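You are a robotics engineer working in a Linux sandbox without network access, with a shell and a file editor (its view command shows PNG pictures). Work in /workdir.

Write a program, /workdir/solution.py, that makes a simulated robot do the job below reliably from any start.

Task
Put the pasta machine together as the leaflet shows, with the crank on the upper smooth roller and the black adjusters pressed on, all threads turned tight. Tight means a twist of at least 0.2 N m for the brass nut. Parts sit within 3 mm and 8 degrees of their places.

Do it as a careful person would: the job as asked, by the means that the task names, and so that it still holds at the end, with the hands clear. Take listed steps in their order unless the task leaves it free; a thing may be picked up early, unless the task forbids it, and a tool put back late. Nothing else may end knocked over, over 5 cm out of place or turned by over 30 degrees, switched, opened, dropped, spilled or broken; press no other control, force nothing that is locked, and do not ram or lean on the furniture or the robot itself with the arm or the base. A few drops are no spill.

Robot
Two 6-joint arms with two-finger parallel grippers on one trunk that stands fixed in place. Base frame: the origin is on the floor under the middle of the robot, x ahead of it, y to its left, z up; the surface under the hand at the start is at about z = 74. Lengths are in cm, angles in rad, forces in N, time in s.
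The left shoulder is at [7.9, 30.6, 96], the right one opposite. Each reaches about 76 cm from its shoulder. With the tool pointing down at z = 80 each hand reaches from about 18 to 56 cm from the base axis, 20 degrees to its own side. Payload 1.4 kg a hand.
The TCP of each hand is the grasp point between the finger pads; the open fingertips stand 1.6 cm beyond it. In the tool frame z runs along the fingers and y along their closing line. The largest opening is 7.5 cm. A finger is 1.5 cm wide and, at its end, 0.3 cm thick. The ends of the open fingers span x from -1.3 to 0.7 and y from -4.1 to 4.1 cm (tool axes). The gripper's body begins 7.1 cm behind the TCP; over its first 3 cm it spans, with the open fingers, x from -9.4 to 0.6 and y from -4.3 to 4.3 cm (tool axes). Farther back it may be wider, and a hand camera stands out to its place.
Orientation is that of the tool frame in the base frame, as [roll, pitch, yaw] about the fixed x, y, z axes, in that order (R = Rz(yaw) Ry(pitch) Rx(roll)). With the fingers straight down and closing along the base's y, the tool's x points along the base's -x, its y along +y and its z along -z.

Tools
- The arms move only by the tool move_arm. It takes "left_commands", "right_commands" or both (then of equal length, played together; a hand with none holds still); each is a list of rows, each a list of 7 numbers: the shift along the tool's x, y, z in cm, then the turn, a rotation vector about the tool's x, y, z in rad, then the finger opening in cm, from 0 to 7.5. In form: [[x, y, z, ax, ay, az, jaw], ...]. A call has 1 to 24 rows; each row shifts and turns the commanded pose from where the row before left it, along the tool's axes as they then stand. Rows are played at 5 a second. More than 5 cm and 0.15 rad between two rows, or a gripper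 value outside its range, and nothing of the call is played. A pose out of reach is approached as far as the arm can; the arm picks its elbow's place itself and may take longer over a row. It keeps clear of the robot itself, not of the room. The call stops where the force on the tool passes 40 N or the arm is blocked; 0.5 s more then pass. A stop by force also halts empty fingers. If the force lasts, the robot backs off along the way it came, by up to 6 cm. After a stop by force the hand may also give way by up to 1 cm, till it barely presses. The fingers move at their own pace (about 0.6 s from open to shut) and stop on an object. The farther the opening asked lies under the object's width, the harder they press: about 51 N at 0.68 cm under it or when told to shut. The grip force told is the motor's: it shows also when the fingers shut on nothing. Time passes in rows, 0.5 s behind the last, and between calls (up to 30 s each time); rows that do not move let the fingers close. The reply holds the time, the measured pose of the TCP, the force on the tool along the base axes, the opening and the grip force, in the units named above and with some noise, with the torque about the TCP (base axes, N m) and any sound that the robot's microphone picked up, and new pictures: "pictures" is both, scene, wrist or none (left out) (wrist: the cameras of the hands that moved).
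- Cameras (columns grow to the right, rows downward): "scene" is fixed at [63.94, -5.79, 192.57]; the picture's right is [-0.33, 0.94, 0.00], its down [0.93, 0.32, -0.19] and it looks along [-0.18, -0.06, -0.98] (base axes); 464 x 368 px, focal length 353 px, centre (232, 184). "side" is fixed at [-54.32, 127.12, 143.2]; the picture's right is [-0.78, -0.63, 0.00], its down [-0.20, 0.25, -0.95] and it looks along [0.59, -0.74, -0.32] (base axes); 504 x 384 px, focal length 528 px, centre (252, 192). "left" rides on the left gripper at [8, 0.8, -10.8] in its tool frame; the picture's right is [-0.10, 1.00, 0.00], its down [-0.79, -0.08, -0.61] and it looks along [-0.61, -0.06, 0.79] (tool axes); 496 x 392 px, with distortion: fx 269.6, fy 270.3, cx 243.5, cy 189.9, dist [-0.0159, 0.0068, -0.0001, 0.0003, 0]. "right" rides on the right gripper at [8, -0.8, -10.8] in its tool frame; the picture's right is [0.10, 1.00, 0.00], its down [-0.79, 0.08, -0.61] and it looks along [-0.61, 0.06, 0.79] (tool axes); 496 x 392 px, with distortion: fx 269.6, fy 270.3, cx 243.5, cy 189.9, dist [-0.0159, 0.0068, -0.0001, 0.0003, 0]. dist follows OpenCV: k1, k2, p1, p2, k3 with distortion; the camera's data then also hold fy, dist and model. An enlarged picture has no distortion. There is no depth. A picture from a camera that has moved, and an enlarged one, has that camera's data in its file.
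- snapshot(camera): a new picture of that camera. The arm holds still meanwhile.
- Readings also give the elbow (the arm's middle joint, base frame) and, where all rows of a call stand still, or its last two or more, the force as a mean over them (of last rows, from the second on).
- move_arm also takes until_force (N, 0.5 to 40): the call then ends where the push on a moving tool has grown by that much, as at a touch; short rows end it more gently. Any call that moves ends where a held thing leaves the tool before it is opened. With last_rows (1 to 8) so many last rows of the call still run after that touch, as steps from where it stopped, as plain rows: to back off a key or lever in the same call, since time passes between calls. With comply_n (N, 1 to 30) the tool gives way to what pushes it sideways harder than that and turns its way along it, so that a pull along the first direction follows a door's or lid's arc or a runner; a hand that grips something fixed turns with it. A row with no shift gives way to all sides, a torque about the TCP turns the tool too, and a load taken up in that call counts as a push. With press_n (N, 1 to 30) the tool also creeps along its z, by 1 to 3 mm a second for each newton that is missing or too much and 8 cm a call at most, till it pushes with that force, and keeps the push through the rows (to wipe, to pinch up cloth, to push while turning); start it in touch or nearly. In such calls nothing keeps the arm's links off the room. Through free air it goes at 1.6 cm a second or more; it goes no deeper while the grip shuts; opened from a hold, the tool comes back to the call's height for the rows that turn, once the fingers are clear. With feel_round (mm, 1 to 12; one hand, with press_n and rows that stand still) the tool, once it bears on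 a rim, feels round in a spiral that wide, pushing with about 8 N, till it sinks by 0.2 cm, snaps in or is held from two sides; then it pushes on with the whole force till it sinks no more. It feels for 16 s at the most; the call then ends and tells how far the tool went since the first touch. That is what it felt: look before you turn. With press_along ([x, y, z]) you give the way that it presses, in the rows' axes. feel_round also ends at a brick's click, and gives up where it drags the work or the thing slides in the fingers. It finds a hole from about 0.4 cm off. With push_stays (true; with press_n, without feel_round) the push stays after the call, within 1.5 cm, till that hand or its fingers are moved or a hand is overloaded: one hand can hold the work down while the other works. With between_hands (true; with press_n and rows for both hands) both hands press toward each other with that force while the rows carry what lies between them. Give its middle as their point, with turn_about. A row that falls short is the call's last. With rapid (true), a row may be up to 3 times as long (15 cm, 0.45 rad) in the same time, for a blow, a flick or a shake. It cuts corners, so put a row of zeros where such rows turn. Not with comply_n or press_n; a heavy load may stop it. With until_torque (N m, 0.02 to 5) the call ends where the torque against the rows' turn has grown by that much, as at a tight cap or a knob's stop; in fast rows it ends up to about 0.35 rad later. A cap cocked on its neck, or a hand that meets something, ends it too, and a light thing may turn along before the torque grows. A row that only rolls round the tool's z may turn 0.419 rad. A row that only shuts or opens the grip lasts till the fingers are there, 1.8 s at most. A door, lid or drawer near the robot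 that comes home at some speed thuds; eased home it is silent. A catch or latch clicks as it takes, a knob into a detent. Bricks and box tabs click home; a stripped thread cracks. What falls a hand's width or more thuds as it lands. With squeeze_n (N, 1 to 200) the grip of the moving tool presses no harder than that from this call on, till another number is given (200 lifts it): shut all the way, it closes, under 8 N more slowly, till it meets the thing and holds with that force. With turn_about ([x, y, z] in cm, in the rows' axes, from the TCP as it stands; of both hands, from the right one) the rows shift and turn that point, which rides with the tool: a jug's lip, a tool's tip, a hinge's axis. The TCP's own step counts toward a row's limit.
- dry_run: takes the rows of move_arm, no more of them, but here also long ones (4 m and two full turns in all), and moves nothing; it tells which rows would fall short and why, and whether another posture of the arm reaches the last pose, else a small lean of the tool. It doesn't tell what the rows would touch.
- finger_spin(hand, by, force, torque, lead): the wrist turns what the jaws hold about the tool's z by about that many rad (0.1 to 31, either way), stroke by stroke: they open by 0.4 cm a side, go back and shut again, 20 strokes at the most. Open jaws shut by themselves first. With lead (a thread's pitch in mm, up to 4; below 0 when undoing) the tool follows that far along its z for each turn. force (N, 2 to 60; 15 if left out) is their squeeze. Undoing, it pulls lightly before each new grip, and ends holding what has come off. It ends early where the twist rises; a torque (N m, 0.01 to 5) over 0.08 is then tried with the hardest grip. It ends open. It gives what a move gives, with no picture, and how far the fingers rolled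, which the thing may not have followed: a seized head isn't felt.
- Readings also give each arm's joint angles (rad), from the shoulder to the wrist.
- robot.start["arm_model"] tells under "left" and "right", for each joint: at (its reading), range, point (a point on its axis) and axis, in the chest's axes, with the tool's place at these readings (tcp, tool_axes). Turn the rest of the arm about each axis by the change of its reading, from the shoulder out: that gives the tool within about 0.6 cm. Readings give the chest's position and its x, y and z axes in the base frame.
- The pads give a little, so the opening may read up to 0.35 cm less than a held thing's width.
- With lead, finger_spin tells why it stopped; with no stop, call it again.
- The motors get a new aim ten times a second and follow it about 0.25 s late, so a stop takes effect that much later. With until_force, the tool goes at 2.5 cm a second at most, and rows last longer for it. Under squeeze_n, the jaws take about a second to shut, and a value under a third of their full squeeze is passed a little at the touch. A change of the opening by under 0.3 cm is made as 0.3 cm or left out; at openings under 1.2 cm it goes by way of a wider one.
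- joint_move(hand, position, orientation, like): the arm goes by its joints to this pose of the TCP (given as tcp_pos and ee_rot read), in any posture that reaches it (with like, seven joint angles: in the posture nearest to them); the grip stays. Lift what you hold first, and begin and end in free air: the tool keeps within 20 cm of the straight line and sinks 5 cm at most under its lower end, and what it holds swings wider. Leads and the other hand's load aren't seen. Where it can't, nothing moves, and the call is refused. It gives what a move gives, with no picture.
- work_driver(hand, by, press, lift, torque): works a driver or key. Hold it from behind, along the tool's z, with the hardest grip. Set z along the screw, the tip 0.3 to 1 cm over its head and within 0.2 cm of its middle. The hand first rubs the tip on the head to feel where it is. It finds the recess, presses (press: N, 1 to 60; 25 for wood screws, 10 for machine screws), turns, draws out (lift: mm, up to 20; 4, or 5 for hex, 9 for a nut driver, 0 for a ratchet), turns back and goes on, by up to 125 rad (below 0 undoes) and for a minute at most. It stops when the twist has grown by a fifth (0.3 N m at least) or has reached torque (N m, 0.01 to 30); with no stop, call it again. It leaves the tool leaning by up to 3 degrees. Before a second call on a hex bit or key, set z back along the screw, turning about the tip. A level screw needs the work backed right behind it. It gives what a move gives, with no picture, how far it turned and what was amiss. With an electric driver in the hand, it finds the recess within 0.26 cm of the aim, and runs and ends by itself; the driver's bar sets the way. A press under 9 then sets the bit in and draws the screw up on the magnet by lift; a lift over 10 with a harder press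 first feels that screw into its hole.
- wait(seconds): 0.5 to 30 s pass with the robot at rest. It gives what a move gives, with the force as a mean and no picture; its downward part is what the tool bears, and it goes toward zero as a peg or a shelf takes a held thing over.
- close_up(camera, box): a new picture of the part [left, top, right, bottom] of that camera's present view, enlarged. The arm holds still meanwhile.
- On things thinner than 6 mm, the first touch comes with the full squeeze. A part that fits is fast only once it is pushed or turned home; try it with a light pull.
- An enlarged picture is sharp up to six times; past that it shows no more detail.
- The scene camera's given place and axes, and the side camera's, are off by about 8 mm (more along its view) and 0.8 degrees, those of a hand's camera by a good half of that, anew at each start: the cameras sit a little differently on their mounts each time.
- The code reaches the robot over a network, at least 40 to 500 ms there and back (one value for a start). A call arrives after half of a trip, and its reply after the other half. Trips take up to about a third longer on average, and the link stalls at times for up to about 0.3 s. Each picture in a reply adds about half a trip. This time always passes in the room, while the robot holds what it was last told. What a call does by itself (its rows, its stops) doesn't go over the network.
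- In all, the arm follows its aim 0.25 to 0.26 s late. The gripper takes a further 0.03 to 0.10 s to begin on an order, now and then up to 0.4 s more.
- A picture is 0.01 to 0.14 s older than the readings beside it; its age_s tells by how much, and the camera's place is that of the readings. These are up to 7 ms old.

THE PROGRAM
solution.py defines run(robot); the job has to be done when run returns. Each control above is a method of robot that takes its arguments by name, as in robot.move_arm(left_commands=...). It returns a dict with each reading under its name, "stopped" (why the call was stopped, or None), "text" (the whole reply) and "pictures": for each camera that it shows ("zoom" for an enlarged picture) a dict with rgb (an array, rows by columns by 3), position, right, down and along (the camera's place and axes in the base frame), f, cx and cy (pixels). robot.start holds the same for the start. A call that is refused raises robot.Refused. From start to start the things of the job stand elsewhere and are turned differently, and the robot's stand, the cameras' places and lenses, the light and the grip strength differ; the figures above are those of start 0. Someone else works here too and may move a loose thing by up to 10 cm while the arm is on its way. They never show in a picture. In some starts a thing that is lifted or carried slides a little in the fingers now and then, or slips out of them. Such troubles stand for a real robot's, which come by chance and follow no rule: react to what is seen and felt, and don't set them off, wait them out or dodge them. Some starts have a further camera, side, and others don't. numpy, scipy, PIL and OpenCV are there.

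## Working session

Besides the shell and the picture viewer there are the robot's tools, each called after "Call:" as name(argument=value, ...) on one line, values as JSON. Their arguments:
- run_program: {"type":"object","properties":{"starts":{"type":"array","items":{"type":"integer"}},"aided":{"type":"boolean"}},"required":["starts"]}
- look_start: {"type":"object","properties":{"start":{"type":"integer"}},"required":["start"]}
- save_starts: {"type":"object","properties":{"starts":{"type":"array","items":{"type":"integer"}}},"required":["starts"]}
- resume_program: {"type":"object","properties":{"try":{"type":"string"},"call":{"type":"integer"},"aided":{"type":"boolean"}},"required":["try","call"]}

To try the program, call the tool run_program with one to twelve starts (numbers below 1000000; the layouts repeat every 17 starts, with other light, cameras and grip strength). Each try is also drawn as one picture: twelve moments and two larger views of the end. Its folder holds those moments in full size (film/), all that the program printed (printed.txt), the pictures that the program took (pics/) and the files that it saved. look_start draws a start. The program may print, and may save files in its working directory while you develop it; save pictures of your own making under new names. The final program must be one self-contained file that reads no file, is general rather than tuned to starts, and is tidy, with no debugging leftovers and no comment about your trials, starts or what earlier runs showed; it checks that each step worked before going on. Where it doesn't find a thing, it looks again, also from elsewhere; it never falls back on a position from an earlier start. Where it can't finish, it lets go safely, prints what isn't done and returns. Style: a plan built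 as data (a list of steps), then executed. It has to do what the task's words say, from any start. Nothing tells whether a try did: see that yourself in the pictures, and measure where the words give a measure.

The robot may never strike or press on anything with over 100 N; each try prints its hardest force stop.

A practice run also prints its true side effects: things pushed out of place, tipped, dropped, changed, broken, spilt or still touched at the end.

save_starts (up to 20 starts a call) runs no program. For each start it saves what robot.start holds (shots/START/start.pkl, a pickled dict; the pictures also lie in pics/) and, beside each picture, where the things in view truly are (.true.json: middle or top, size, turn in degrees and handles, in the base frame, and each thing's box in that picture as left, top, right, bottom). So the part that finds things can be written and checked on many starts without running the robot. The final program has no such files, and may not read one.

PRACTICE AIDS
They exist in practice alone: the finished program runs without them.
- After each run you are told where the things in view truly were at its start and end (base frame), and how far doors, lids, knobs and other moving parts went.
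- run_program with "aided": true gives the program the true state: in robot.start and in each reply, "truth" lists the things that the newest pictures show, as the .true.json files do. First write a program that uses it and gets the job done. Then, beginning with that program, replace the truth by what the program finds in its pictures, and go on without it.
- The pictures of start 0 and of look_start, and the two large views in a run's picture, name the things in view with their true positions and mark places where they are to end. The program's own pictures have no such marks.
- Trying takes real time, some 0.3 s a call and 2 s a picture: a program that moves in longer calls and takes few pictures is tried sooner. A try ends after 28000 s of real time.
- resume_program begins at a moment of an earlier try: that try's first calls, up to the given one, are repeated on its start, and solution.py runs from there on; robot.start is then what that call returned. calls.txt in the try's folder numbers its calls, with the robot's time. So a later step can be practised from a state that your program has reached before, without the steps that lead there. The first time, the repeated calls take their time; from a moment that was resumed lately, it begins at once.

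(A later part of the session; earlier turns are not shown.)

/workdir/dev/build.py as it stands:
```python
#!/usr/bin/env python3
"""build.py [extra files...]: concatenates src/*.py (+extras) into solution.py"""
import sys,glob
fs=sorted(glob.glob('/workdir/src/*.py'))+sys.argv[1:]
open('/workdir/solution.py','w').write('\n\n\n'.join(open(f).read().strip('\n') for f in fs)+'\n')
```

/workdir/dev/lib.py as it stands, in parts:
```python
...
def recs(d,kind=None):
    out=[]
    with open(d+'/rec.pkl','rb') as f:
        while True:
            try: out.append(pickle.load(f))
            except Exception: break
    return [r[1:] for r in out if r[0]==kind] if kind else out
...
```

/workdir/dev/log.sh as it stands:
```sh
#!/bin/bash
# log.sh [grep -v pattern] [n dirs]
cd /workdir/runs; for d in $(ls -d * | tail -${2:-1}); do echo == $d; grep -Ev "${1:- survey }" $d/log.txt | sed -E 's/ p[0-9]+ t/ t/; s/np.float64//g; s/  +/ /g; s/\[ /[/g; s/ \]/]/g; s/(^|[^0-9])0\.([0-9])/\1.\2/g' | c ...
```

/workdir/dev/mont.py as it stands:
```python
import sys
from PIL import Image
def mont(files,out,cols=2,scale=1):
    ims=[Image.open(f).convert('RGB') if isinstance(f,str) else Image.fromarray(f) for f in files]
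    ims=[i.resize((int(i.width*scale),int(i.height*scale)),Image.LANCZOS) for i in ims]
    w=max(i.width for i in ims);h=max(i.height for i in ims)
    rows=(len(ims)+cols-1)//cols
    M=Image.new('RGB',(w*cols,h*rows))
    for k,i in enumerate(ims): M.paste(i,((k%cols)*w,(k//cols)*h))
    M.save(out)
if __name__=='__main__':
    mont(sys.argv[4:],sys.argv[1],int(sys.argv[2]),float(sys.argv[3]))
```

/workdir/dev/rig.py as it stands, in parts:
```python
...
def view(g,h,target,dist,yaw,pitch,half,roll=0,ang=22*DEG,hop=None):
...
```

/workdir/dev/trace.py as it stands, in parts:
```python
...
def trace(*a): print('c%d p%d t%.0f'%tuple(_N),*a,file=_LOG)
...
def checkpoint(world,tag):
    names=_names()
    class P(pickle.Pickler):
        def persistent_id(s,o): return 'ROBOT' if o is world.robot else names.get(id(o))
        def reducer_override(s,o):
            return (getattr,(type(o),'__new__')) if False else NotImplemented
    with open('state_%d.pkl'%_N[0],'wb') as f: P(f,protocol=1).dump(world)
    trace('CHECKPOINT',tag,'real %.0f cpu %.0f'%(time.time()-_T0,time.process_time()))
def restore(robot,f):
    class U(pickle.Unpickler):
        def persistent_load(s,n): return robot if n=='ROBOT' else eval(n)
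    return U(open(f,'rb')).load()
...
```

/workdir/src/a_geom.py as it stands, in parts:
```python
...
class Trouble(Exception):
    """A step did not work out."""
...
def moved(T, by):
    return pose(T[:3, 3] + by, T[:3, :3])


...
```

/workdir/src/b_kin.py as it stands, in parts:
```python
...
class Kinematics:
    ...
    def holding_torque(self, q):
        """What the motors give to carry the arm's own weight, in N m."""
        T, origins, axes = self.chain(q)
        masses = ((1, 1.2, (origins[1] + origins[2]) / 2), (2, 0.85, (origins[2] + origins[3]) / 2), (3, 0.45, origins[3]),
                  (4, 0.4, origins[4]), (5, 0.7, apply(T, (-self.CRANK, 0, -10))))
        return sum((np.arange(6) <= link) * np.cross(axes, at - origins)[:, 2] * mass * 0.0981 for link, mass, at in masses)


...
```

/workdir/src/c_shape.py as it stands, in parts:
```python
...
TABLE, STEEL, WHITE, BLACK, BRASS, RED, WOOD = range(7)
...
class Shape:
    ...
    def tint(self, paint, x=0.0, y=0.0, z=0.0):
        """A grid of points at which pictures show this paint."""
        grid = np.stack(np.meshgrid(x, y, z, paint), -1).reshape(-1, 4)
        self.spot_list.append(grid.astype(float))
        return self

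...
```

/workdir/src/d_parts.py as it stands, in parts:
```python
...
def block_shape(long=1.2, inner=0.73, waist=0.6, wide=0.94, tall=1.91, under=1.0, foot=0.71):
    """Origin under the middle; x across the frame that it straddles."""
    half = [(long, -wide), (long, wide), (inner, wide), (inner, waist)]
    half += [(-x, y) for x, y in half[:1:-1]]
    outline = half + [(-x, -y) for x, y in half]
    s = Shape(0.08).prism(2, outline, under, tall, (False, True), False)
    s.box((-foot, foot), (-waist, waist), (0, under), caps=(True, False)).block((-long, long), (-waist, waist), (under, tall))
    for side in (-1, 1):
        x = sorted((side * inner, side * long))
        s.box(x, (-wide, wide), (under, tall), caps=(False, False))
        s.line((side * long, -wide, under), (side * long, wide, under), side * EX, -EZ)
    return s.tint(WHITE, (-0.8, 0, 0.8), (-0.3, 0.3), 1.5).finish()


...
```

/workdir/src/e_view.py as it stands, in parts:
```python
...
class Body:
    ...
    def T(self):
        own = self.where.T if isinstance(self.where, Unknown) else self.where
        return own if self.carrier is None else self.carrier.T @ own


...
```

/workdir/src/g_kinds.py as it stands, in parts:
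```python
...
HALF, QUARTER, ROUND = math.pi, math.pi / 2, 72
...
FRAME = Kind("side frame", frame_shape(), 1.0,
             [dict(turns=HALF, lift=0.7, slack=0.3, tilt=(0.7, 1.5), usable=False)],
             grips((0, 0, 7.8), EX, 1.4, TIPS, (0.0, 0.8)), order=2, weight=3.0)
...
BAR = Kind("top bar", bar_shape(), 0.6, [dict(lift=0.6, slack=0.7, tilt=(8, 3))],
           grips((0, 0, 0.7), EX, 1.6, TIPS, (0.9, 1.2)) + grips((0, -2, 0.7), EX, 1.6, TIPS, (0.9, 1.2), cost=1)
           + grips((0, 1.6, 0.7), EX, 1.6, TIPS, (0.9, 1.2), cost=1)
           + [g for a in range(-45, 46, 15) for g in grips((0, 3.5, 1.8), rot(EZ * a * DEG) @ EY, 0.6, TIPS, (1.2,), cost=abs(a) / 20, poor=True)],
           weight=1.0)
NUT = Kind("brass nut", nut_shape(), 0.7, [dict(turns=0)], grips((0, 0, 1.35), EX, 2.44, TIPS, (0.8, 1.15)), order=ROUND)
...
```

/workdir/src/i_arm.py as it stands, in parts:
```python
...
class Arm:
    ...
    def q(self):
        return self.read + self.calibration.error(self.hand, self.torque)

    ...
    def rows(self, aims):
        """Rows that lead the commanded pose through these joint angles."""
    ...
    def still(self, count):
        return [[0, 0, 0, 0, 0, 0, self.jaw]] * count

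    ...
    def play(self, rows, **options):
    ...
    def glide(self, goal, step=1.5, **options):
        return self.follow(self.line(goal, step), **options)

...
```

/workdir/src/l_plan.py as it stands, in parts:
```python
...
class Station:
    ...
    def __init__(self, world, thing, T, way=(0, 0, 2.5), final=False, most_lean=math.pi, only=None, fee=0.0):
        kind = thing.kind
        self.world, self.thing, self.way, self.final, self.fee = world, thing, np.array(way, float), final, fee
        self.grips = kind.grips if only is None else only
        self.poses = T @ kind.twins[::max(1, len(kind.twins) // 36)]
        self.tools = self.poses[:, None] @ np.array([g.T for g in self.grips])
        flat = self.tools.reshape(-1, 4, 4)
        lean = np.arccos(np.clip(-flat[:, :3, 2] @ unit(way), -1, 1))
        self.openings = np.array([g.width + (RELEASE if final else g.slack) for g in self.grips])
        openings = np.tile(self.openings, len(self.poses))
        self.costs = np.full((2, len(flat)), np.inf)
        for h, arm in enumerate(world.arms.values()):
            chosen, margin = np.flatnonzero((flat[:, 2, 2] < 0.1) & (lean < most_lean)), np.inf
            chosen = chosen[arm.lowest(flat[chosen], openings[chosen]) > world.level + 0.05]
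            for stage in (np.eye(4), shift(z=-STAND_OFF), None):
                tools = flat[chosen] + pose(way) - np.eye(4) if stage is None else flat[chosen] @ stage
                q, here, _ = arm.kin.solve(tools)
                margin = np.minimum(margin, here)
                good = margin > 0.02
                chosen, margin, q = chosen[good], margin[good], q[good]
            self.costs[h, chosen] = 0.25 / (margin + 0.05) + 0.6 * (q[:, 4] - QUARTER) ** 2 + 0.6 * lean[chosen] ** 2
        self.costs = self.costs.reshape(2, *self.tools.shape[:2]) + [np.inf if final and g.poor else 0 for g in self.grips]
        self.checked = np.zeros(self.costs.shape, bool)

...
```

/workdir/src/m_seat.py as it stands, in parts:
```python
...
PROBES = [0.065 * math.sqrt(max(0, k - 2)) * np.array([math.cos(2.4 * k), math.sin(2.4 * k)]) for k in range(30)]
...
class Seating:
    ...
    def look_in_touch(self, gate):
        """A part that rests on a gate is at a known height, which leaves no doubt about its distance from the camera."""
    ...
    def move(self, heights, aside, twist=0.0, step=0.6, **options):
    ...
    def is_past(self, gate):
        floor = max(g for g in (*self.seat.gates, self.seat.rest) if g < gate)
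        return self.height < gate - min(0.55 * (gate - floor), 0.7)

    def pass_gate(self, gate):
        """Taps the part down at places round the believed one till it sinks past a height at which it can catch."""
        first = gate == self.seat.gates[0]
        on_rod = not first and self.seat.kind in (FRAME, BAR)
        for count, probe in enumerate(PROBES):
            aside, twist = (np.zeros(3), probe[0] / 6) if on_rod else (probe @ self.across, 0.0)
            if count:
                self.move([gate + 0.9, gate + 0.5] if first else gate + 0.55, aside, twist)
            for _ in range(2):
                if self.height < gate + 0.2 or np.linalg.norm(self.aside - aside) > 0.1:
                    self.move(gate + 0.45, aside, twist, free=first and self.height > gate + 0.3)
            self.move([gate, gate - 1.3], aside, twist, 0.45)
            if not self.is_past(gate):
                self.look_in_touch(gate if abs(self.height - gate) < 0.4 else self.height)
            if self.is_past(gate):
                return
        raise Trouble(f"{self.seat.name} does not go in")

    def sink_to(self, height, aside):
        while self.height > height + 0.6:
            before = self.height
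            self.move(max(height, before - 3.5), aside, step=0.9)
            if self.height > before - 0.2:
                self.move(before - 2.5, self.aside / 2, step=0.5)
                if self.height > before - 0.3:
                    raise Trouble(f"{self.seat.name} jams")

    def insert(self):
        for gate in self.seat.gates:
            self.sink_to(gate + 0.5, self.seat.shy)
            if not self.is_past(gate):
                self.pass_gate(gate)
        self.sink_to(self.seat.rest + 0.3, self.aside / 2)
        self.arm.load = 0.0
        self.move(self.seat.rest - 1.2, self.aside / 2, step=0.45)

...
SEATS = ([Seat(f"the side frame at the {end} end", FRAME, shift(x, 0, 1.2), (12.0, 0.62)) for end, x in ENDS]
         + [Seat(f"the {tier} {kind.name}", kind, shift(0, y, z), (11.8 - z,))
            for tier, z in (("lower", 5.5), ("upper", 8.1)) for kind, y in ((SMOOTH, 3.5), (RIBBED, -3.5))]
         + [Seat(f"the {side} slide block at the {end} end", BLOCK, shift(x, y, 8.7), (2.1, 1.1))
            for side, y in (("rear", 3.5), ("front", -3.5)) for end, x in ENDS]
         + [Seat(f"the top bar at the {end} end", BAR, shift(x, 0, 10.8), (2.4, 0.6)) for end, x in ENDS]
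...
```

```bash
cd /workdir; ls runs/026_start20/ov; python3 dev/mont.py /tmp/a.png 2 1 runs/026_start20/ov/0030_slide_block.jpg runs/026_start20/ov/0015_machine.jpg; grep -n "thing slide" runs/021_start20/log.txt; sed -n 19,60p src/f_find.py
```

```text
0003_slide_block.jpg
0003_slide_block.pkl
0009_held.jpg
0009_held.pkl
0011_held.jpg
0011_held.pkl
0011_machine.jpg
0011_machine.pkl
0015_held.jpg
0015_held.pkl
0015_machine.jpg
0015_machine.pkl
0027_measure.jpg
0027_measure.pkl
0030_slide_block.jpg
0030_slide_block.pkl
26:c42 p10 t430 thing slide block score 0.90 [-0.1   0.14 -0.02] turn 1.1 [39.36 25.11 75.09]
37:c59 p14 t458 thing slide block score 0.53 [-0.13 -0.02 -0.1 ] turn 0.2 [47.04 25.52 75.  ]
48:c79 p18 t493 thing slide block score 0.78 [-0.08 -0.29 -0.09] turn 1.1 [ 52.88 -40.65  75.01]
93:c133 p22 t583 thing slide block score 0.53 [-0.18  0.01 -0.02] turn 1.6 [43.16 19.95 75.09]
def add_paints(view, level):
    """Gives the view one map for each paint, judged against the colour that the table has near each pixel."""
    shrink = max(2.0, view.size[0] / 200)
    small = np.log(cv2.resize(view.rgb, None, fx=1 / shrink, fy=1 / shrink, interpolation=cv2.INTER_AREA).astype(np.float32) + 4)
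    hue = small[..., ::2] - small[..., 1:2]
    green = hue[(hue.max(2) < -0.03) & (hue.sum(2) < -0.18) & (small[..., 1] > 3.2)]
    typical = np.median(green, 0) if len(green) > 50 else np.array([-0.2, -0.16])
    weight = cv2.erode((np.linalg.norm(hue - typical, axis=2) < 0.11).astype(np.float32), np.ones((3, 3)))
    sigma = min(40.0, 4.5 * view.scale(view.on_level(view.size / 2, level)) / shrink)
    for _ in range(2):
        overall = (small * weight[..., None]).sum((0, 1)) / max(weight.sum(), 1)
        field = cv2.GaussianBlur((small - overall) * weight[..., None], (0, 0), sigma)
        field = overall + field / (cv2.GaussianBlur(weight, (0, 0), sigma)[..., None] + 1e-3)
        rest = small - field
        weight = ((np.linalg.norm(rest[..., ::2] - rest[..., 1:2], axis=2) < 0.1) & (np.abs(rest[..., 1]) < 0.3)).astype(np.float32)
    r, g, b = (np.log(cv2.GaussianBlur(view.rgb[..., k].astype(np.float32), (0, 0), 1.0) + 4)
               - cv2.resize(np.ascontiguousarray(field[..., k], np.float32), tuple(view.size)) for k in range(3))
    light, red, blue = (r + g + b) / 3, r - g, b - g
    rise = lambda x, low, high: np.clip((x - low) / (high - low), 0, 1)
    near = lambda x, y, radius: rise(np.hypot(red - x, blue - y), 1.5 * radius, 0.7 * radius)
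    neutral = near(0.2, 0.16, 0.13)
    view.paints = np.zeros((7, *light.shape), np.uint8)
    view.paints[TABLE] = 255 * near(0, 0, 0.1)
    view.paints[STEEL] = 255 * neutral * rise(light, -0.25, 0.15)
    view.paints[WHITE] = 255 * neutral * rise(light, 0.35, 0.65)
    view.paints[BLACK] = 255 * near(0.2, 0.18, 0.16) * rise(light, 0.05, -0.3)
    view.paints[BRASS] = 255 * rise(red, 0.1, 0.2) * rise(red, 0.7, 0.55) * rise(blue, -0.05, -0.2)
    view.paints[RED] = 255 * rise(red, 0.55, 0.72)
    view.paints[WOOD] = 255 * near(0.42, 0.04, 0.14)
    return view


def paint_match(view, shape, T, shifts=((0, 0),), blockers=None):
    """Share of the shape's spots that show their paint, for each pixel shift."""
    points, paints = apply(T, shape.spots), shape.paints
    weights = 1 / np.sqrt(np.bincount(paints)[paints])
    whole = weights.sum()
    if blockers is not None:
        shown = ~blockers.hidden(view.T[:3, 3], points) & view.inside(view.project(points), 0)
        points, paints, weights = points[shown], paints[shown], weights[shown]
    x, y = np.moveaxis(np.clip(np.round(view.project(points)[:, None] + shifts), 0, view.size - 1).astype(int), 2, 0)
    return weights @ view.paints[paints[:, None], y, x] / 255 / max(weights.sum(), 0.5 * whole)
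```

View /tmp/a.png

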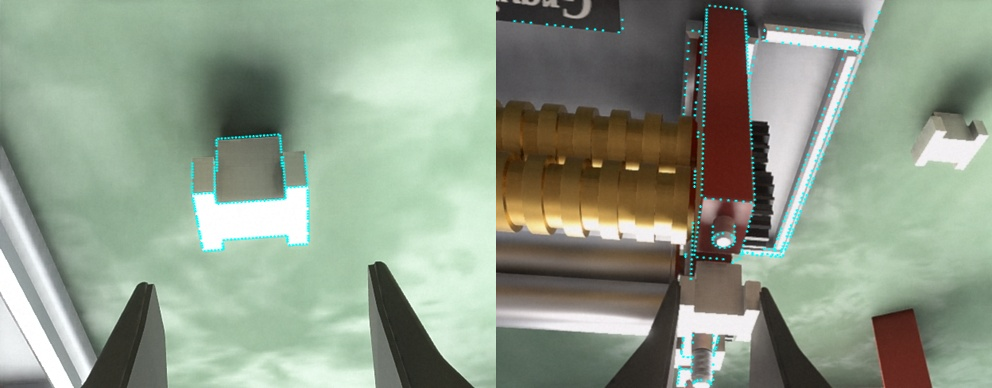

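```bash
cd /workdir; python3 - <<'EOF'
p='src/f_find.py'; s=open(p).read()
s=s.replace("view.paints[WHITE] = 255 * neutral * rise(light, 0.35, 0.65)","view.paints[WHITE] = 255 * np.maximum(neutral * rise(light, 0.35, 0.65), rise(view.rgb.min(2), 235.0, 250.0))")
s=s.replace("view.paints[STEEL] = 255 * neutral * rise(light, -0.25, 0.15)","view.paints[STEEL] = 255 * np.maximum(neutral * rise(light, -0.25, 0.15), glare)")
s=s.replace("np.maximum(neutral * rise(light, 0.35, 0.65), rise(view.rgb.min(2), 235.0, 250.0))","np.maximum(neutral * rise(light, 0.35, 0.65), glare)")
s=s.replace("    neutral = near(0.2, 0.16, 0.13)\n","    neutral, glare = near(0.2, 0.16, 0.13), rise(view.rgb.min(2).astype(np.float32), 235, 250)\n")
open(p,'w').write(s)
p='src/d_parts.py'; s=open(p).read()
s=s.replace("s.tint(WHITE, (-0.8, 0, 0.8), (-0.3, 0.3), 1.5)","s.tint(WHITE, (-0.8, 0, 0.8), (-0.3, 0.3), tall)")
open(p,'w').write(s)
EOF
cd dev; python3 - <<'EOF'
from lib import *
R=[]
for d in ['017_start20','018_start20','019_start20','021_start20','026_start20','017_start29']:
    R+=[r for r in recs('/workdir/runs/'+d,'friction')]
print(len(R))
for j in range(6):
  out=[]
  for lo,hi in ((0,.004),(.004,.012),(.012,.04),(.04,.2),(.2,9)):
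    e=[( (r[4][j]-r[5][j])*r[2][j], r[7][j]*r[2][j], abs(r[4][j])) for r in R if r[2][j] and lo<=abs(r[6][j]+r[7][j])<hi and len(r)>8]
    e=np.array(e)*1e3
    out.append('n%3d lead-pred %5.1f±%3.1f miss %5.1f±%3.1f'%(len(e),e[:,0].mean(),e[:,0].std(),e[:,1].mean(),e[:,1].std()) if len(e) else '')
  print(j,' | '.join(out))
for r in recs('/workdir/runs/026_start20','friction'): print(r[0],r[2],(r[4]*1e3).round(1),(r[5]*1e3).round(1),'moved',(r[6]*1e3).round(0),'miss',(r[7]*1e3).round(1),r[8:])
EOF
```

```text
260
0 n 53 lead-pred   0.5±1.3 miss   0.7±1.4 | n 47 lead-pred   1.1±2.0 miss   1.4±2.2 | n 27 lead-pred   1.5±1.7 miss   1.7±1.9 | n  8 lead-pred   0.5±2.5 miss   0.4±2.8 | n 82 lead-pred  -1.7±4.0 miss  -2.5±5.3
1 n 46 lead-pred  -0.8±2.8 miss  -0.6±2.9 | n 33 lead-pred   0.1±3.9 miss   0.4±4.1 | n 22 lead-pred   0.6±3.7 miss   0.7±3.7 | n 84 lead-pred  -0.2±3.9 miss  -0.1±4.1 | n 64 lead-pred   1.2±6.4 miss   1.4±6.8
2 n 11 lead-pred  -2.7±4.8 miss  -2.5±5.1 | n 29 lead-pred  -1.3±7.3 miss  -1.2±7.7 | n 86 lead-pred  -0.0±5.6 miss   0.1±5.8 | n 60 lead-pred   1.0±6.7 miss   1.1±6.9 | n 74 lead-pred   0.6±10.5 miss   0.7±10.9
3 n 12 lead-pred  -3.6±4.0 miss  -3.0±4.5 | n 23 lead-pred   1.7±4.7 miss   1.9±4.9 | n 56 lead-pred   0.7±5.4 miss   1.7±5.9 | n 98 lead-pred  -0.9±5.7 miss  -1.1±6.0 | n 70 lead-pred   0.0±6.5 miss   0.2±6.9
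4 n 73 lead-pred  -0.9±2.8 miss  -0.7±3.0 | n 35 lead-pred   0.1±3.1 miss   0.4±3.3 | n 15 lead-pred   0.0±3.4 miss   0.1±3.5 | n 26 lead-pred  -0.2±3.5 miss  -0.2±3.5 | n 56 lead-pred   1.7±3.2 miss   1.7±3.3
5 n 76 lead-pred  -0.8±2.8 miss  -0.7±2.9 | n 37 lead-pred  -1.9±7.5 miss  -1.7±8.1 | n 24 lead-pred   0.5±3.3 miss   0.5±3.5 | n  3 lead-pred  -1.7±3.3 miss  -1.8±3.5 | n 79 lead-pred   0.5±3.4 miss   0.6±3.5
left [-1. -1.  1.  1. -1. -1.] [ -4.  -10.8  13.3  14.2 -19.5 -12.1] [ -5.   -9.5  -0.3  17.1 -18.9 -13.6] moved [-1042. -1125.   954.   494.  -400.  -704.] miss [ 1.2 -1.7 14.1 -4.1 -0.6  1.6] (19, 1)
right [-1.  1. -1. -1. -1. -1.] [ -8.5  32.  -29.5 -17.7 -23.6 -15.5] [ -7.   28.9 -21.  -21.4 -19.2  -9.8] moved [ -76. 1021. -479. -706. -276. -778.] miss [-1.6  3.3 -8.8  3.7 -4.4 -5.9] (13, 2)
right [ 1.  1. -1. -1.  1.  1.] [  9.4  29.6 -19.  -28.3  13.9  16. ] [  7.2  32.4 -29.  -17.9  17.2  14.1] moved [  3.  59. -19. -48.   6.  21.] miss [  2.9  -2.9  10.2 -10.8  -3.9   1.9] (5, 1)
right [ 1.  1. -1. -1.  0.  1.] [  9.5  33.6 -18.  -18.   -2.8  11.5] [  9.1  30.3 -20.2 -25.2  -4.1  15.8] moved [ 15.  52. -10. -62.  -1.  19.] miss [ 0.4  3.5  2.1  7.1  1.  -4.4] (5, 1)
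right [ 0.  1.  1.  1.  1. -1.] [ -0.3  32.7   9.1  22.4  14.7 -18. ] [  0.6  33.1  13.4  19.1  14.6 -15. ] moved [ 2.  4.  7.  4.  1. -1.] miss [-1.6 -0.4 -4.4  3.4  0.2 -3. ] (1, 1)
right [ 0. -1. -1.  1.  0.  0.] [  2.4 -37.8 -14.7   9.2  -2.3  -2.1] [  0.6 -32.3 -18.8  22.2  -3.3  -2.6] moved [ -3. -46. -32.  93.  -1.  -1.] miss [  3.3  -5.9   4.2 -13.6   1.    0.6] (6, 2)
right [ 1.  1. -1.  1.  1.  1.] [-0.4 25.6 -5.8  9.  20.  12.2] [  8.9  34.7 -16.2  15.4  15.9  12.8] moved [1149.  173. -695.  539.  567. 1639.] miss [-13.   -9.6  10.8  -6.6   4.1  -0.5] (21, 2)
right [-1. -1.  1. -1. -1.  1.] [-10.1 -33.7   4.7 -16.2 -19.3  11.2] [ -7.1 -35.9  13.4 -20.7 -17.2  12.4] moved [-11.  -6.  39. -32.  -0.   2.] miss [-3.2  1.9 -9.1  4.5 -2.8 -1. ] (4, 1)
right [-1.  1. -1.  1. -1. -1.] [ -9.3  28.7 -20.   15.7 -16.8 -13.5] [ -9.8  26.5  -9.6  10.5 -19.1 -14.2] moved [-4. -0.  2. -1. -5. -2.] miss [  0.5   2.2 -10.8   5.4   2.6   0.7] (1, 1)
right [ 0.  1.  1. -1.  0.  0.] [ -4.   36.7 -21.5  -3.5   1.9  -0.3] [ -3.9  28.3   5.4 -16.5   1.   -1. ] moved [  0.  -2.  35. -15.  -1.  -1.] miss [  0.1   8.9 -27.9  13.3   0.2   1.4] (1, 1)
right [-1. -1.  1.  1. -1. -1.] [ -6.7 -13.   16.   15.2 -20.1 -15.2] [ -9.3 -13.5   4.   14.9 -17.4 -13.6] moved [-1092. -1179.  1105.   192.  -293.  -914.] miss [ 2.8  0.5 12.4  0.2 -2.8 -1.6] (17, 1)
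left [ 1.  1.  1. -1.  1.  1.] [  9.3  26.5   3.9 -17.6  17.4  11.8] [  4.9  23.   13.2 -16.1  19.3  11.9] moved [  489.   654.   143. -1053.   102.   255.] miss [ 4.7  3.8 -9.6 -1.8 -1.9 -0.1] (11, 2)
```

```bash
cd /workdir; cat > /tmp/x.py <<'EOF'
def main(robot):
    world=restore(robot,'/workdir/runs/025_start20/state_12.pkl')
    arm=world.arms['right']; arm.glide(moved(arm.tool,(0,0,5)),1.0,rest=2)
    base=arm.aim.copy(); q0=arm.read.copy(); trace('q',q0,'torque',arm.kin.holding_torque(q0))
    def go(d,rest=0,n=1):
        a=arm.aim.copy(); arm.play(arm.rows([a+(base+np.array(d)*1e-3-a)*(k+1)/n for k in range(n)])+arm.still(rest))
        return (arm.read-q0)*1e3,(arm.aim-arm.read)*1e3
    base=q0.copy()
    for j in (2,1):
        out=[]
        for v in [0,8,16,22,28,34,40,46,52,40,28,20,12,6,0,-6,-12,-18,-24,-30]:
            m,l=go(np.eye(6)[j]*v*(1.4 if j==1 else 1)); out.append((m[j],l[j],m[3-j],m[3]))
        trace('ramp',j,'\n',np.array(out).T.round(0).astype(int))
        for n,rest in ((1,0),(1,3),(4,0)):
            out=[]
            for v in [30,-30,22,-22,45,-45,80,-80]:
                m,l=go(np.eye(6)[j]*v*(1.6 if j==1 else 1),rest,n); out.append((m[j],l[j],m[3-j],m[3]))
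            trace('jump',j,n,rest,'\n',np.array(out).T.round(0).astype(int))
    for n in (1,4):
        out=[]
        for s in [(1,1,1),(-1,-1,-1),(1,-1,1),(-1,1,-1),(1,1,-1),(-1,-1,1),(1,-1,-1),(-1,1,1),(1,1,1),(1,-1,1),(-1,-1,1),(-1,1,1)]:
            m,l=go(np.array([0,45*s[0],28*s[1],28*s[2],0,0]),1,n); out.append((*m[1:4],*l[1:4]))
        trace('multi',n,'\n',np.array(out).T.round(0).astype(int))
EOF
python3 dev/build.py dev/trace.py /tmp/x.py
```

```text
(no output)
```

Call:
resume_program(try="025_start20", call=295)

```text
start 20: the program ran to its end; ended at 634 s after 113 calls; force stops 0; side effects: pm block2 is still touched; picture: runs/027_start20/film.png
truly, at the start (base frame, cm): machine base middle [57.3, 5.9, 80.6], turned -92.0 degrees; smooth roller middle [44.0, 38.6, 76.6], turned -85.0 degrees; ribbed roller middle [50.5, 39.1, 76.6], turned -85.0 degrees; smooth roller middle [63.4, 46.7, 75.5], turned 43.0 degrees; ribbed roller middle [37.5, 38.0, 76.6], turned -85.0 degrees; slide block middle [40.6, 24.5, 75.0], turned -6.0 degrees; slide block middle [45.8, 10.5, 75.0], turned -22.0 degrees; side frame middle [60.2, -20.1, 79.9], turned -93.0 degrees; top bar middle [43.3, -20.8, 76.3], turned -88.0 degrees; slide block middle [44.4, -9.0, 75.0], turned 2.0 degrees; slide block middle [44.4, 19.4, 75.0], turned -94.0 degrees; side frame middle [59.9, -27.0, 79.9], turned -93.0 degrees; top bar middle [41.9, -26.8, 76.3], turned -103.0 degrees; gear guard middle [66.6, 26.5, 79.4], turned 119.0 degrees; crank handle middle [40.8, 1.5, 75.0], turned -90.0 degrees; brass nut middle [56.2, -12.5, 74.9], turned -134.0 degrees
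truly, at the end (base frame, cm): machine base middle [45.2, 1.8, 80.6], turned -94.0 degrees; smooth roller middle [48.6, -0.9, 79.5], turned -93.0 degrees; ribbed roller middle [41.6, -0.2, 82.1], turned -93.0 degrees; smooth roller middle [48.6, -0.8, 82.1], turned -93.0 degrees; ribbed roller middle [41.6, -0.2, 79.5], turned -93.0 degrees; slide block middle [49.1, 8.1, 83.7], turned 86.0 degrees; slide block middle [48.1, -8.6, 83.6], turned 86.0 degrees; side frame middle [45.6, 8.3, 80.3], turned -94.0 degrees; top bar middle [43.3, -20.8, 76.3], turned -88.0 degrees; slide block middle [41.1, 7.1, 91.4], turned -93.0 degrees; slide block middle [44.4, 19.4, 75.0], turned -94.0 degrees; side frame middle [44.6, -8.3, 80.3], turned -94.0 degrees; top bar middle [41.9, -26.8, 76.3], turned -103.0 degrees; gear guard middle [66.6, 26.5, 79.4], turned 119.0 degrees; crank handle middle [42.3, -45.5, 75.0], turned 150.0 degrees; brass nut middle [56.2, -12.5, 74.9], turned -134.0 degrees
```

```bash
cd /workdir; cat runs/027_start20/log.txt
```

```text
c1 p0 t512 q [0.85 1.11 0.29 1.48 1.87 0.91] torque [  0.   -11.74  -4.8   -0.32   0.13   0.  ]
c21 p0 t527 ramp 2 
 [[ 42  72  76  51 119  72 102 136 133  59  37  83  87  70  75  31  26  27  47  47]
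 [-42 -64 -60 -29 -91 -38 -62 -90 -81 -19  -9 -63 -75 -64 -75 -37 -38 -45 -71 -77]
 [ -5  -5  -5  -8 -21 -21 -20 -19 -19 -20 -20 -20 -20 -21 -21 -19 -20 -20 -21 -21]
 [ -5 -15 -21 -23 -33 -28 -26 -30 -35 -21  -7 -16 -25 -28 -28 -26 -23 -25 -24 -23]]
c29 p0 t534 jump 2 1 0 
 [[ 61  23  61  61 110  46 136   9]
 [-31 -53 -39 -83 -65 -91 -56 -38]
 [-21 -21 -21 -22 -21 -22 -26 -24]
 [-26 -21 -23 -24 -23 -32 -37 -33]]
c37 p0 t545 jump 2 1 3 
 [[102   3   9 -14  75  23 124  10]
 [-72 -33  13  -8 -30 -68 -44 -39]
 [-27 -18 -20 -14 -20 -20 -22 -22]
 [-29 -16  -7   0  -7 -25 -26 -32]]
c45 p0 t556 jump 2 4 0 
 [[ 61  32  65  36 136  47  92  47]
 [-31 -62 -43 -58 -91 -92 -12 -76]
 [-24 -24 -31 -31 -30 -32 -29 -42]
 [-12 -16 -33 -25 -37 -35 -19 -47]]
c65 p0 t572 ramp 1 
 [[-46 -45 -44 -28 -28 -21  -7   3  15  26  26  25  24  14   8   7  -3 -19 -22 -21]
 [ 46  56  66  59  67  69  63  61  58  30  13   3  -7  -6  -8 -15 -14  -6 -11 -21]
 [ 64  79 120  73  73  73  83  80  73  40  56  50  51  59  37  35  38  53  31   9]
 [-42 -39 -42 -42 -42 -42 -44 -42 -42 -28 -28 -28 -26 -25 -24 -23 -22 -23 -19 -11]]
c73 p0 t579 jump 1 1 0 
 [[ -14  -28  -45  -40   -3  -77   51 -126]
 [  62  -20   80    5   75    5   77   -2]
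 [  66   77  133   61  111   63  134   30]
 [ -26  -30  -49  -40  -44  -43  -58  -47]]
c81 p0 t592 jump 1 1 3 
 [[   7  -12   -7  -10   23  -52   62 -127]
 [  41  -36   42  -25   49  -20   66   -1]
 [  79   10   16   37   65   16  128   28]
 [ -40  -16  -19  -18  -23  -16  -52  -19]]
c89 p0 t603 jump 1 4 0 
 [[  -6  -43  -40  -22   -2  -59   62 -130]
 [  54   -5   75  -13   74  -13   66    2]
 [  58   53   85   26   85   30  109   42]
 [ -22  -19  -30  -19  -30  -25  -44  -28]]
c101 p0 t615 multi 1 
 [[   4  -38  -23  -31  -28  -32  -32  -45  -33  -13  -57  -73]
 [ 106   23   42   94  110   16  108  105  117  117   61  120]
 [ -14  -30  -28  -39  -49   -7  -72  -19  -12  -28  -26  -25]
 [  41   -7   68  -14   73  -13   77    0   78   58   12   28]
 [ -78  -51  -70  -66  -82  -44 -136  -77  -89 -145  -89  -92]
 [  42    2   56   11   21   35   44   47   40   56   54   53]]
c113 p0 t634 multi 4 
 [[   0  -45  -17  -26  -25  -27  -33  -51   -8   -6  -40  -62]
 [  84   27   59   24  126   27  100   98   91   31   49  118]
 [  -7  -46  -25  -32  -56   -7  -74  -33   -5   -5   -6   -6]
 [  45    0   62  -19   70  -18   78    6   53   51   -5   17]
 [ -56  -55  -87    4  -98  -55 -128  -70  -63  -59  -77  -90]
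 [  35   18   53    4   28   35   46   61   33   33   34   34]]
c113 p0 t634 END real 147 cpu 1
```

```bash
cd /workdir/dev; sed -n 1,80p ../src/b_kin.py | grep -n -A32 "def solve"; python3 - <<'EOF'
from lib import *
R=[]
for d in ['017_start20','018_start20','019_start20','021_start20','026_start20','017_start29']:
    R+=[r for r in recs('/workdir/runs/'+d,'friction') if len(r)>8]
for lo,hi in ((0,.35),(.35,.5),(.5,.7),(.7,.9),(.9,1.2),(1.2,1.6),(1.6,4)):
    e=np.array([(r[7]*1e3) for r in R if lo<=r[1][2]<hi]); 
    if len(e): print(lo,len(e),'rms miss',np.sqrt((e**2).mean(0)).round(1),'median',np.median(abs(e),0).round(1))
EOF
```

```text
17:    def solve(self, T):
18-        """Joint angles (n, 6), the margin to the nearest limit in rad, and elbow and wrist points."""
19-        T = np.asarray(T).reshape(-1, 4, 4)
20-        R = T[:, :3, :3]
21-        centre = T[:, :3, 3] - self.REACH * R[:, :, 2] - self.CRANK * R[:, :, 0] - self.root
22-        swivel = np.arctan2(centre[:, 1], centre[:, 0])
23-        c, s = np.cos(swivel)[:, None], np.sin(swivel)[:, None]
24-        B = R @ self.HOME
25-        M0, M1, M2 = c * B[:, 0] + s * B[:, 1], c * B[:, 1] - s * B[:, 0], B[:, 2]
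26-        pitch = np.arctan2(M0[:, 2], M2[:, 2])
27-        roll = -np.arcsin(np.clip(M1[:, 2], -1, 1))
28-        spin = np.arctan2(M1[:, 0], M1[:, 1])
29-        r = np.hypot(centre[:, 0], centre[:, 1]) - self.OUTSET + self.NECK * np.sin(pitch)
30-        z = centre[:, 2] + self.NECK * np.cos(pitch)
31-        span = np.hypot(r, z)
32-        cos = (span ** 2 - self.UPPER ** 2 - self.FORE ** 2) / (2 * self.UPPER * self.FORE)
33-        bend = np.arccos(np.clip(cos, -1, 1))
34-        shoulder = np.arctan2(r, z) - np.arctan2(self.FORE * np.sin(bend), self.UPPER + self.FORE * np.cos(bend))
35-        elbow = bend - self.FORE_BEND + math.pi / 2
36-        q = np.stack([self.side * swivel, shoulder, elbow, pitch - shoulder - elbow + math.pi,
37-                      math.pi / 2 - self.side * roll, -self.side * spin], 1)
38-        margin = np.minimum(q - self.limits[:, 0], self.limits[:, 1] - q).min(1)
39-        margin = np.minimum(margin, np.where(cos < 1, bend - 0.25, -0.25 - (span - self.UPPER - self.FORE) / 10))
40-        out = np.concatenate([c, s, 0 * c], 1)
41-        joint = lambda radius, height: self.root + (radius[:, None] + self.OUTSET) * out + height[:, None] * EZ
42-        points = np.stack([joint(self.UPPER * np.sin(shoulder), self.UPPER * np.cos(shoulder)), joint(r, z),
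43-                           centre + self.root], 1)
44-        return q, margin, points
45-
46-    def margin(self, T):
47-        return self.solve(T)[1]
48-
49-    def chain(self, q):
0.5 2 rms miss [10.8 13.5 22.4 13.5  1.7  1.9] median [ 7.9 13.2 22.  11.1  1.6  1.5]
0.7 26 rms miss [ 4.   7.2 13.3  7.7  3.6  3.6] median [1.1 4.3 8.8 6.4 1.9 2. ]
0.9 33 rms miss [ 5.8  5.8 10.6  8.1  2.6  2.4] median [2.3 2.6 8.3 6.2 1.7 2.1]
1.2 116 rms miss [2.9 3.5 5.5 5.7 3.1 3.3] median [1.5 2.1 3.  3.7 1.1 1.6]
1.6 83 rms miss [3.5 4.3 6.9 5.1 3.1 5.8] median [2.1 2.3 4.4 3.4 1.4 1.5]
```

```bash
cd /workdir; sed -n 3,16p src/b_kin.py; cat > /tmp/x.py <<'EOF'
def main(robot):
    world=restore(robot,'/workdir/runs/025_start20/state_12.pkl')
    arm=world.arms['right']; arm.glide(moved(arm.tool,(-2,-3,3)),1.0,rest=2)
    for shiftby in ((0,0,0),(-5,-12,0)):
        arm.glide(moved(arm.tool,shiftby),2.0,rest=2)
        base=arm.read.copy(); q0=arm.read.copy(); trace('q',q0,'torque',arm.kin.holding_torque(q0))
        def go(d,rest=0,n=1):
            a=arm.aim.copy(); arm.play(arm.rows([a+(base+np.array(d)*1e-3-a)*(k+1)/n for k in range(n)])+arm.still(rest))
            return (arm.read-q0)*1e3,(arm.aim-arm.read)*1e3
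        def show(t,out): trace(t,'\n',np.array(out).T.round(0).astype(int))
        out=[]
        for v in [0,10,20,26,32,38,44,50,56,62,40,28,20,14,8,2,-4,-10,-16,-22]:
            m,l=go(np.eye(6)[2]*v); out.append((m[2],l[2],m[1],m[3]))
        show('ramp',out); out=[]
        for k in range(8):
            arm.play(arm.still(1 if k<4 else 10)); out.append((arm.read-q0)[1:4]*1e3)
        show('still',out)
        for n,rest in ((1,0),(1,3),(4,0)):
            out=[]
            for v in [30,-30,22,-22,45,-45,80,-80]:
                m,l=go(np.eye(6)[2]*v,rest,n); out.append((m[2],l[2],m[1],m[3]))
            show('jump %d %d'%(n,rest),out)
EOF
python3 dev/build.py dev/trace.py /tmp/x.py
```

```text
class Kinematics:
    """Closed-form model of one arm: swivel, shoulder, elbow, wrist pitch, wrist roll, tool spin."""

    UPPER, FORE, FORE_BEND = 26.4, math.hypot(24.5, 6.0), math.atan2(24.5, 6.0)
    OUTSET, NECK, REACH, CRANK = 2.0, 7.4, 16.63, 4.4
    HOME = np.diag([-1.0, 1.0, -1.0])

    def __init__(self, start, hand):
        model = start["arm_model"][hand]
        chest = np.array(start["chest position"], float)
        self.root = np.array([model["point"][0][0], model["point"][0][1], model["point"][1][2]]) + chest
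        self.side = -1.0 if hand == "left" else 1.0
        self.limits = np.array([model["range"][i] for i in (0, 1, 3, 4, 5, 6)])
```

Call:
resume_program(try="025_start20", call=295)

```text
start 20: the program ran to its end; ended at 630 s after 107 calls; force stops 0; side effects: pm block2 is still touched; picture: runs/028_start20/film.png
truly, at the start (base frame, cm): machine base middle [57.3, 5.9, 80.6], turned -92.0 degrees; smooth roller middle [44.0, 38.6, 76.6], turned -85.0 degrees; ribbed roller middle [50.5, 39.1, 76.6], turned -85.0 degrees; smooth roller middle [63.4, 46.7, 75.5], turned 43.0 degrees; ribbed roller middle [37.5, 38.0, 76.6], turned -85.0 degrees; slide block middle [40.6, 24.5, 75.0], turned -6.0 degrees; slide block middle [45.8, 10.5, 75.0], turned -22.0 degrees; side frame middle [60.2, -20.1, 79.9], turned -93.0 degrees; top bar middle [43.3, -20.8, 76.3], turned -88.0 degrees; slide block middle [44.4, -9.0, 75.0], turned 2.0 degrees; slide block middle [44.4, 19.4, 75.0], turned -94.0 degrees; side frame middle [59.9, -27.0, 79.9], turned -93.0 degrees; top bar middle [41.9, -26.8, 76.3], turned -103.0 degrees; gear guard middle [66.6, 26.5, 79.4], turned 119.0 degrees; crank handle middle [40.8, 1.5, 75.0], turned -90.0 degrees; brass nut middle [56.2, -12.5, 74.9], turned -134.0 degrees
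truly, at the end (base frame, cm): machine base middle [45.2, 1.8, 80.6], turned -94.0 degrees; smooth roller middle [48.6, -0.9, 79.5], turned -93.0 degrees; ribbed roller middle [41.6, -0.2, 82.1], turned -93.0 degrees; smooth roller middle [48.6, -0.8, 82.1], turned -93.0 degrees; ribbed roller middle [41.6, -0.2, 79.5], turned -93.0 degrees; slide block middle [49.1, 8.1, 83.7], turned 86.0 degrees; slide block middle [48.1, -8.6, 83.6], turned 86.0 degrees; side frame middle [45.6, 8.3, 80.3], turned -94.0 degrees; top bar middle [43.3, -20.8, 76.3], turned -88.0 degrees; slide block middle [36.8, -4.2, 92.7], turned -93.0 degrees; slide block middle [44.4, 19.4, 75.0], turned -94.0 degrees; side frame middle [44.6, -8.3, 80.3], turned -94.0 degrees; top bar middle [41.9, -26.8, 76.3], turned -103.0 degrees; gear guard middle [66.6, 26.5, 79.4], turned 119.0 degrees; crank handle middle [42.3, -45.5, 75.0], turned 150.0 degrees; brass nut middle [56.2, -12.5, 74.9], turned -134.0 degrees
```

```bash
cd /workdir; cat runs/028_start20/log.txt
```

```text
c2 p0 t513 q [0.85 0.78 1.   1.12 1.86 0.91] torque [  0.   -10.62  -5.19  -0.3    0.13   0.  ]
c22 p0 t528 ramp 
 [[  0   0  18  19  32  33  46  53  56  63  62  61  59  40  25  24  24  20  -2  -2]
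 [  0  10   2   7   0   5  -2  -3   0  -1 -22 -33 -39 -26 -17 -22 -28 -30 -14 -20]
 [  0   0   0  -1  -1   0   0   0  -1   0   0   0  -1   0   0  -1  -1   0   0  -1]
 [  0   0   0   0   0   0   0   0   0   0   0   0  -1   0   0   0   0   0   0   0]]
c30 p0 t542 still 
 [[-1  0  0 -1 -1  0 -1  0]
 [-2 -3 -3 -3 -4 -5 -6 -7]
 [-1  0  0  0  0  0  0  0]]
c38 p0 t548 jump 1 0 
 [[ 22 -17  16   5  38 -30  85 -66]
 [  8 -13   6 -27   7 -15  -5 -14]
 [  0   0   0   0  -1  -1   0  -1]
 [  0   0   0  -1   0   0   0   0]]
c46 p0 t559 jump 1 3 
 [[ 26  -2  19   3  40 -19  81 -57]
 [  4 -28   3 -25   5 -26  -1 -23]
 [ -1  -1  -1  -1  -1  -2  -1  -2]
 [  0   0   0   0   0  -1  -3  -4]]
c54 p0 t570 jump 4 0 
 [[ 24  -2  20   5  38 -22  80 -47]
 [  6 -28   2 -27   7 -23   0 -33]
 [ -2  -2  -2  -2  -2  -2  -2  -2]
 [ -3  -3  -2  -3  -3  -3  -3  -4]]
c55 p0 t573 q [0.74 0.25 1.75 0.81 1.83 0.79] torque [ 0.   -7.11 -5.2  -0.4   0.11 -0.  ]
c75 p0 t588 ramp 
 [[  0   1   9  12  26  28  30  46  46  53  53  53  48  36  33  28  25  12  11   6]
 [  0   9  11  14   6  10  14   4  10   9 -13 -25 -28 -22 -25 -26 -29 -22 -27 -28]
 [  1   1   1   1   1   1   1   1   1   1   1   1   1   1   1   1   1   0   0   1]
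 [  0   0   0   0   0   0   1   0   0   2   2   0   1   2   1   1   0   2   1   0]]
c83 p0 t602 still 
 [[ 1  0  0  0 -1 -1 -1 -1]
 [ 6  6  5  5  4  4  2  2]
 [ 0  0  0  0  0  0  0  0]]
c91 p0 t608 jump 1 0 
 [[ 23  -1   9  -2  39 -24  77 -60]
 [  7 -29  13 -20   6 -21   3 -20]
 [ -1  -1  -1  -1  -1  -1  -1  -1]
 [  0   0   0   0   1   0   0   2]]
c99 p0 t620 jump 1 3 
 [[ 25  -3  11  -1  41 -24  72 -47]
 [  5 -27  11 -21   4 -21   8 -33]
 [ -1  -1  -1  -1  -1  -1  -1  -2]
 [  1   1   1   1   0   1   1   1]]
c107 p0 t630 jump 4 0 
 [[ 27  -6  14   2  32 -25  65 -59]
 [  3 -24   8 -24  13 -20  15 -21]
 [ -2  -1  -2  -1  -2  -1  -1  -1]
 [  0   0   0   1   0   0   2   1]]
c107 p0 t630 END real 113 cpu 1
```

```bash
cd /workdir; python3 - <<'EOF'
p='src/m_seat.py'; s=open(p).read()
old=s[s.index("    def pass_gate("):s.index("    def sink_to(")]
new='''    def tap(self, gate, count):
        """Sets the part down lightly on a gate, each time at another place round the believed one."""
        first = gate == self.seat.gates[0]
        on_rod = not first and self.seat.kind in (FRAME, BAR)
        aside, twist = (np.zeros(3), PROBES[count][0] / 6) if on_rod else (PROBES[count] @ self.across, 0.0)
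        if count:
            self.move(gate + (1.0 if first else 0.75), aside, twist)
        self.sink_to(gate + 0.7, self.seat.shy)
        self.move([gate + 0.3, gate - 1.3][int(self.height < gate + 0.3):], aside, twist, 0.45)

'''
s=s.replace(old,new)
old=s[s.index("        for gate in self.seat.gates:\n            self.sink_to"):s.index("        self.sink_to(self.seat.rest")]
new='''        taps = dict.fromkeys(self.seat.gates, 0)
        while not self.is_past(self.seat.gates[-1]):
            gate = next(gate for gate in taps if not self.is_past(gate))
            if taps[gate] == len(PROBES):
                raise Trouble(f"{self.seat.name} does not go in")
            self.tap(gate, taps[gate])
            if not self.is_past(gate) and (taps[gate] < 3 or taps[gate] % 3 == 0):
                self.look_in_touch(gate if abs(self.height - gate) < 0.45 else self.height)
            taps[gate] += 1
'''
s=s.replace(old,new)
open(p,'w').write(s)
p='src/l_plan.py'; s=open(p).read()
s=s.replace("""            self.costs[h, chosen] = 0.25 / (margin + 0.05) + 0.6 * (q[:, 4] - QUARTER) ** 2 + 0.6 * lean[chosen] ** 2
""","""            stretch = np.maximum(0, 1.15 - q[:, 2]) ** 2 * (40 if final else 10)
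            self.costs[h, chosen] = 0.25 / (margin + 0.05) + 0.6 * (q[:, 4] - QUARTER) ** 2 + 0.6 * lean[chosen] ** 2 + stretch
""")
open(p,'w').write(s)
EOF
cat > /tmp/x.py <<'EOF'
def main(robot):
    world=restore(robot,'/workdir/runs/026_start20/state_27.pkl')
    for k in range(9,15):
        trace('=====',SEATS[k].name)
        (install_nut if SEATS[k].kind is NUT else install)(world,SEATS[k])
        checkpoint(world,SEATS[k].name)
EOF
python3 dev/build.py dev/trace.py /tmp/x.py
```

```text
(no output)
```

Call:
resume_program(try="026_start20", call=310)

```text
start 20: the program ran to its end; ended at 536 s after 3 calls; force stops 0; side effects: none; picture: runs/029_start20/film.png
truly, at the start (base frame, cm): machine base middle [57.3, 5.9, 80.6], turned -92.0 degrees; smooth roller middle [44.0, 38.6, 76.6], turned -85.0 degrees; ribbed roller middle [50.5, 39.1, 76.6], turned -85.0 degrees; smooth roller middle [63.4, 46.7, 75.5], turned 43.0 degrees; ribbed roller middle [37.5, 38.0, 76.6], turned -85.0 degrees; slide block middle [40.6, 24.5, 75.0], turned -6.0 degrees; slide block middle [45.8, 10.5, 75.0], turned -22.0 degrees; side frame middle [60.2, -20.1, 79.9], turned -93.0 degrees; top bar middle [43.3, -20.8, 76.3], turned -88.0 degrees; slide block middle [44.4, -9.0, 75.0], turned 2.0 degrees; slide block middle [44.4, 19.4, 75.0], turned -94.0 degrees; side frame middle [59.9, -27.0, 79.9], turned -93.0 degrees; top bar middle [41.9, -26.8, 76.3], turned -103.0 degrees; gear guard middle [66.6, 26.5, 79.4], turned 119.0 degrees; crank handle middle [40.8, 1.5, 75.0], turned -90.0 degrees; brass nut middle [56.2, -12.5, 74.9], turned -134.0 degrees
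truly, at the end (base frame, cm): machine base middle [45.2, 1.8, 80.6], turned -94.0 degrees; smooth roller middle [48.6, -0.9, 79.5], turned -93.0 degrees; ribbed roller middle [41.7, -0.2, 82.1], turned -93.0 degrees; smooth roller middle [48.6, -0.8, 82.1], turned -93.0 degrees; ribbed roller middle [41.6, -0.2, 79.5], turned -93.0 degrees; slide block middle [49.1, 8.1, 83.6], turned 86.0 degrees; slide block middle [48.1, -8.6, 83.6], turned 86.0 degrees; side frame middle [45.6, 8.3, 80.3], turned -94.0 degrees; top bar middle [43.3, -20.8, 76.3], turned -88.0 degrees; slide block middle [42.1, 8.5, 83.6], turned -94.0 degrees; slide block middle [44.4, 19.4, 75.0], turned -94.0 degrees; side frame middle [44.6, -8.3, 80.3], turned -94.0 degrees; top bar middle [41.9, -26.8, 76.3], turned -103.0 degrees; gear guard middle [66.6, 26.5, 79.4], turned 119.0 degrees; crank handle middle [42.3, -45.5, 75.0], turned 150.0 degrees; brass nut middle [56.2, -12.5, 74.9], turned -134.0 degrees
CRASH
```

```bash
cd /workdir; dev/log.sh ' sight | held |drive' | cut -c1-150
```

```text
== 029_start20
c0 t0 ===== the front slide block at the crank end
c3 t536 thing slide block score .48 [-.08 -.02 -.01] turn 1.5 [43.25 19.92 75.06]
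c3 t536 Traceback (most recent call last):
 File "solution.py", line 2530, in run
 try: main(Counted(robot))
 ~~~~^^^^^^^^^^^^^^^^
 File "solution.py", line 2552, in main
 (install_nut if SEATS[k].kind is NUT else install)(world,SEATS[k])
 ~~~~~~~~~~~~~~~~~~~~~~~~~~~~~~~~~~~~~~~~~~~~~~~~~~^^^^^^^^^^^^^^^^
 File "solution.py", line 2251, in install
 arm, T = fetch(world, seat)
 ~~~~~^^^^^^^^^^^^^
 File "solution.py", line 2111, in fetch
 if pick(world, use(world, arm), thing, T, grip):
 ~~~~^^^^^^^^^^^^^^^^^^^^^^^^^^^^^^^^^^^^^^^^
 File "solution.py", line 2009, in pick
 raise Lost(f"the {kind.name} is not where it was")
<run_path>.Lost: the slide block is not where it was

c3 t536 END real 57 cpu 1
```

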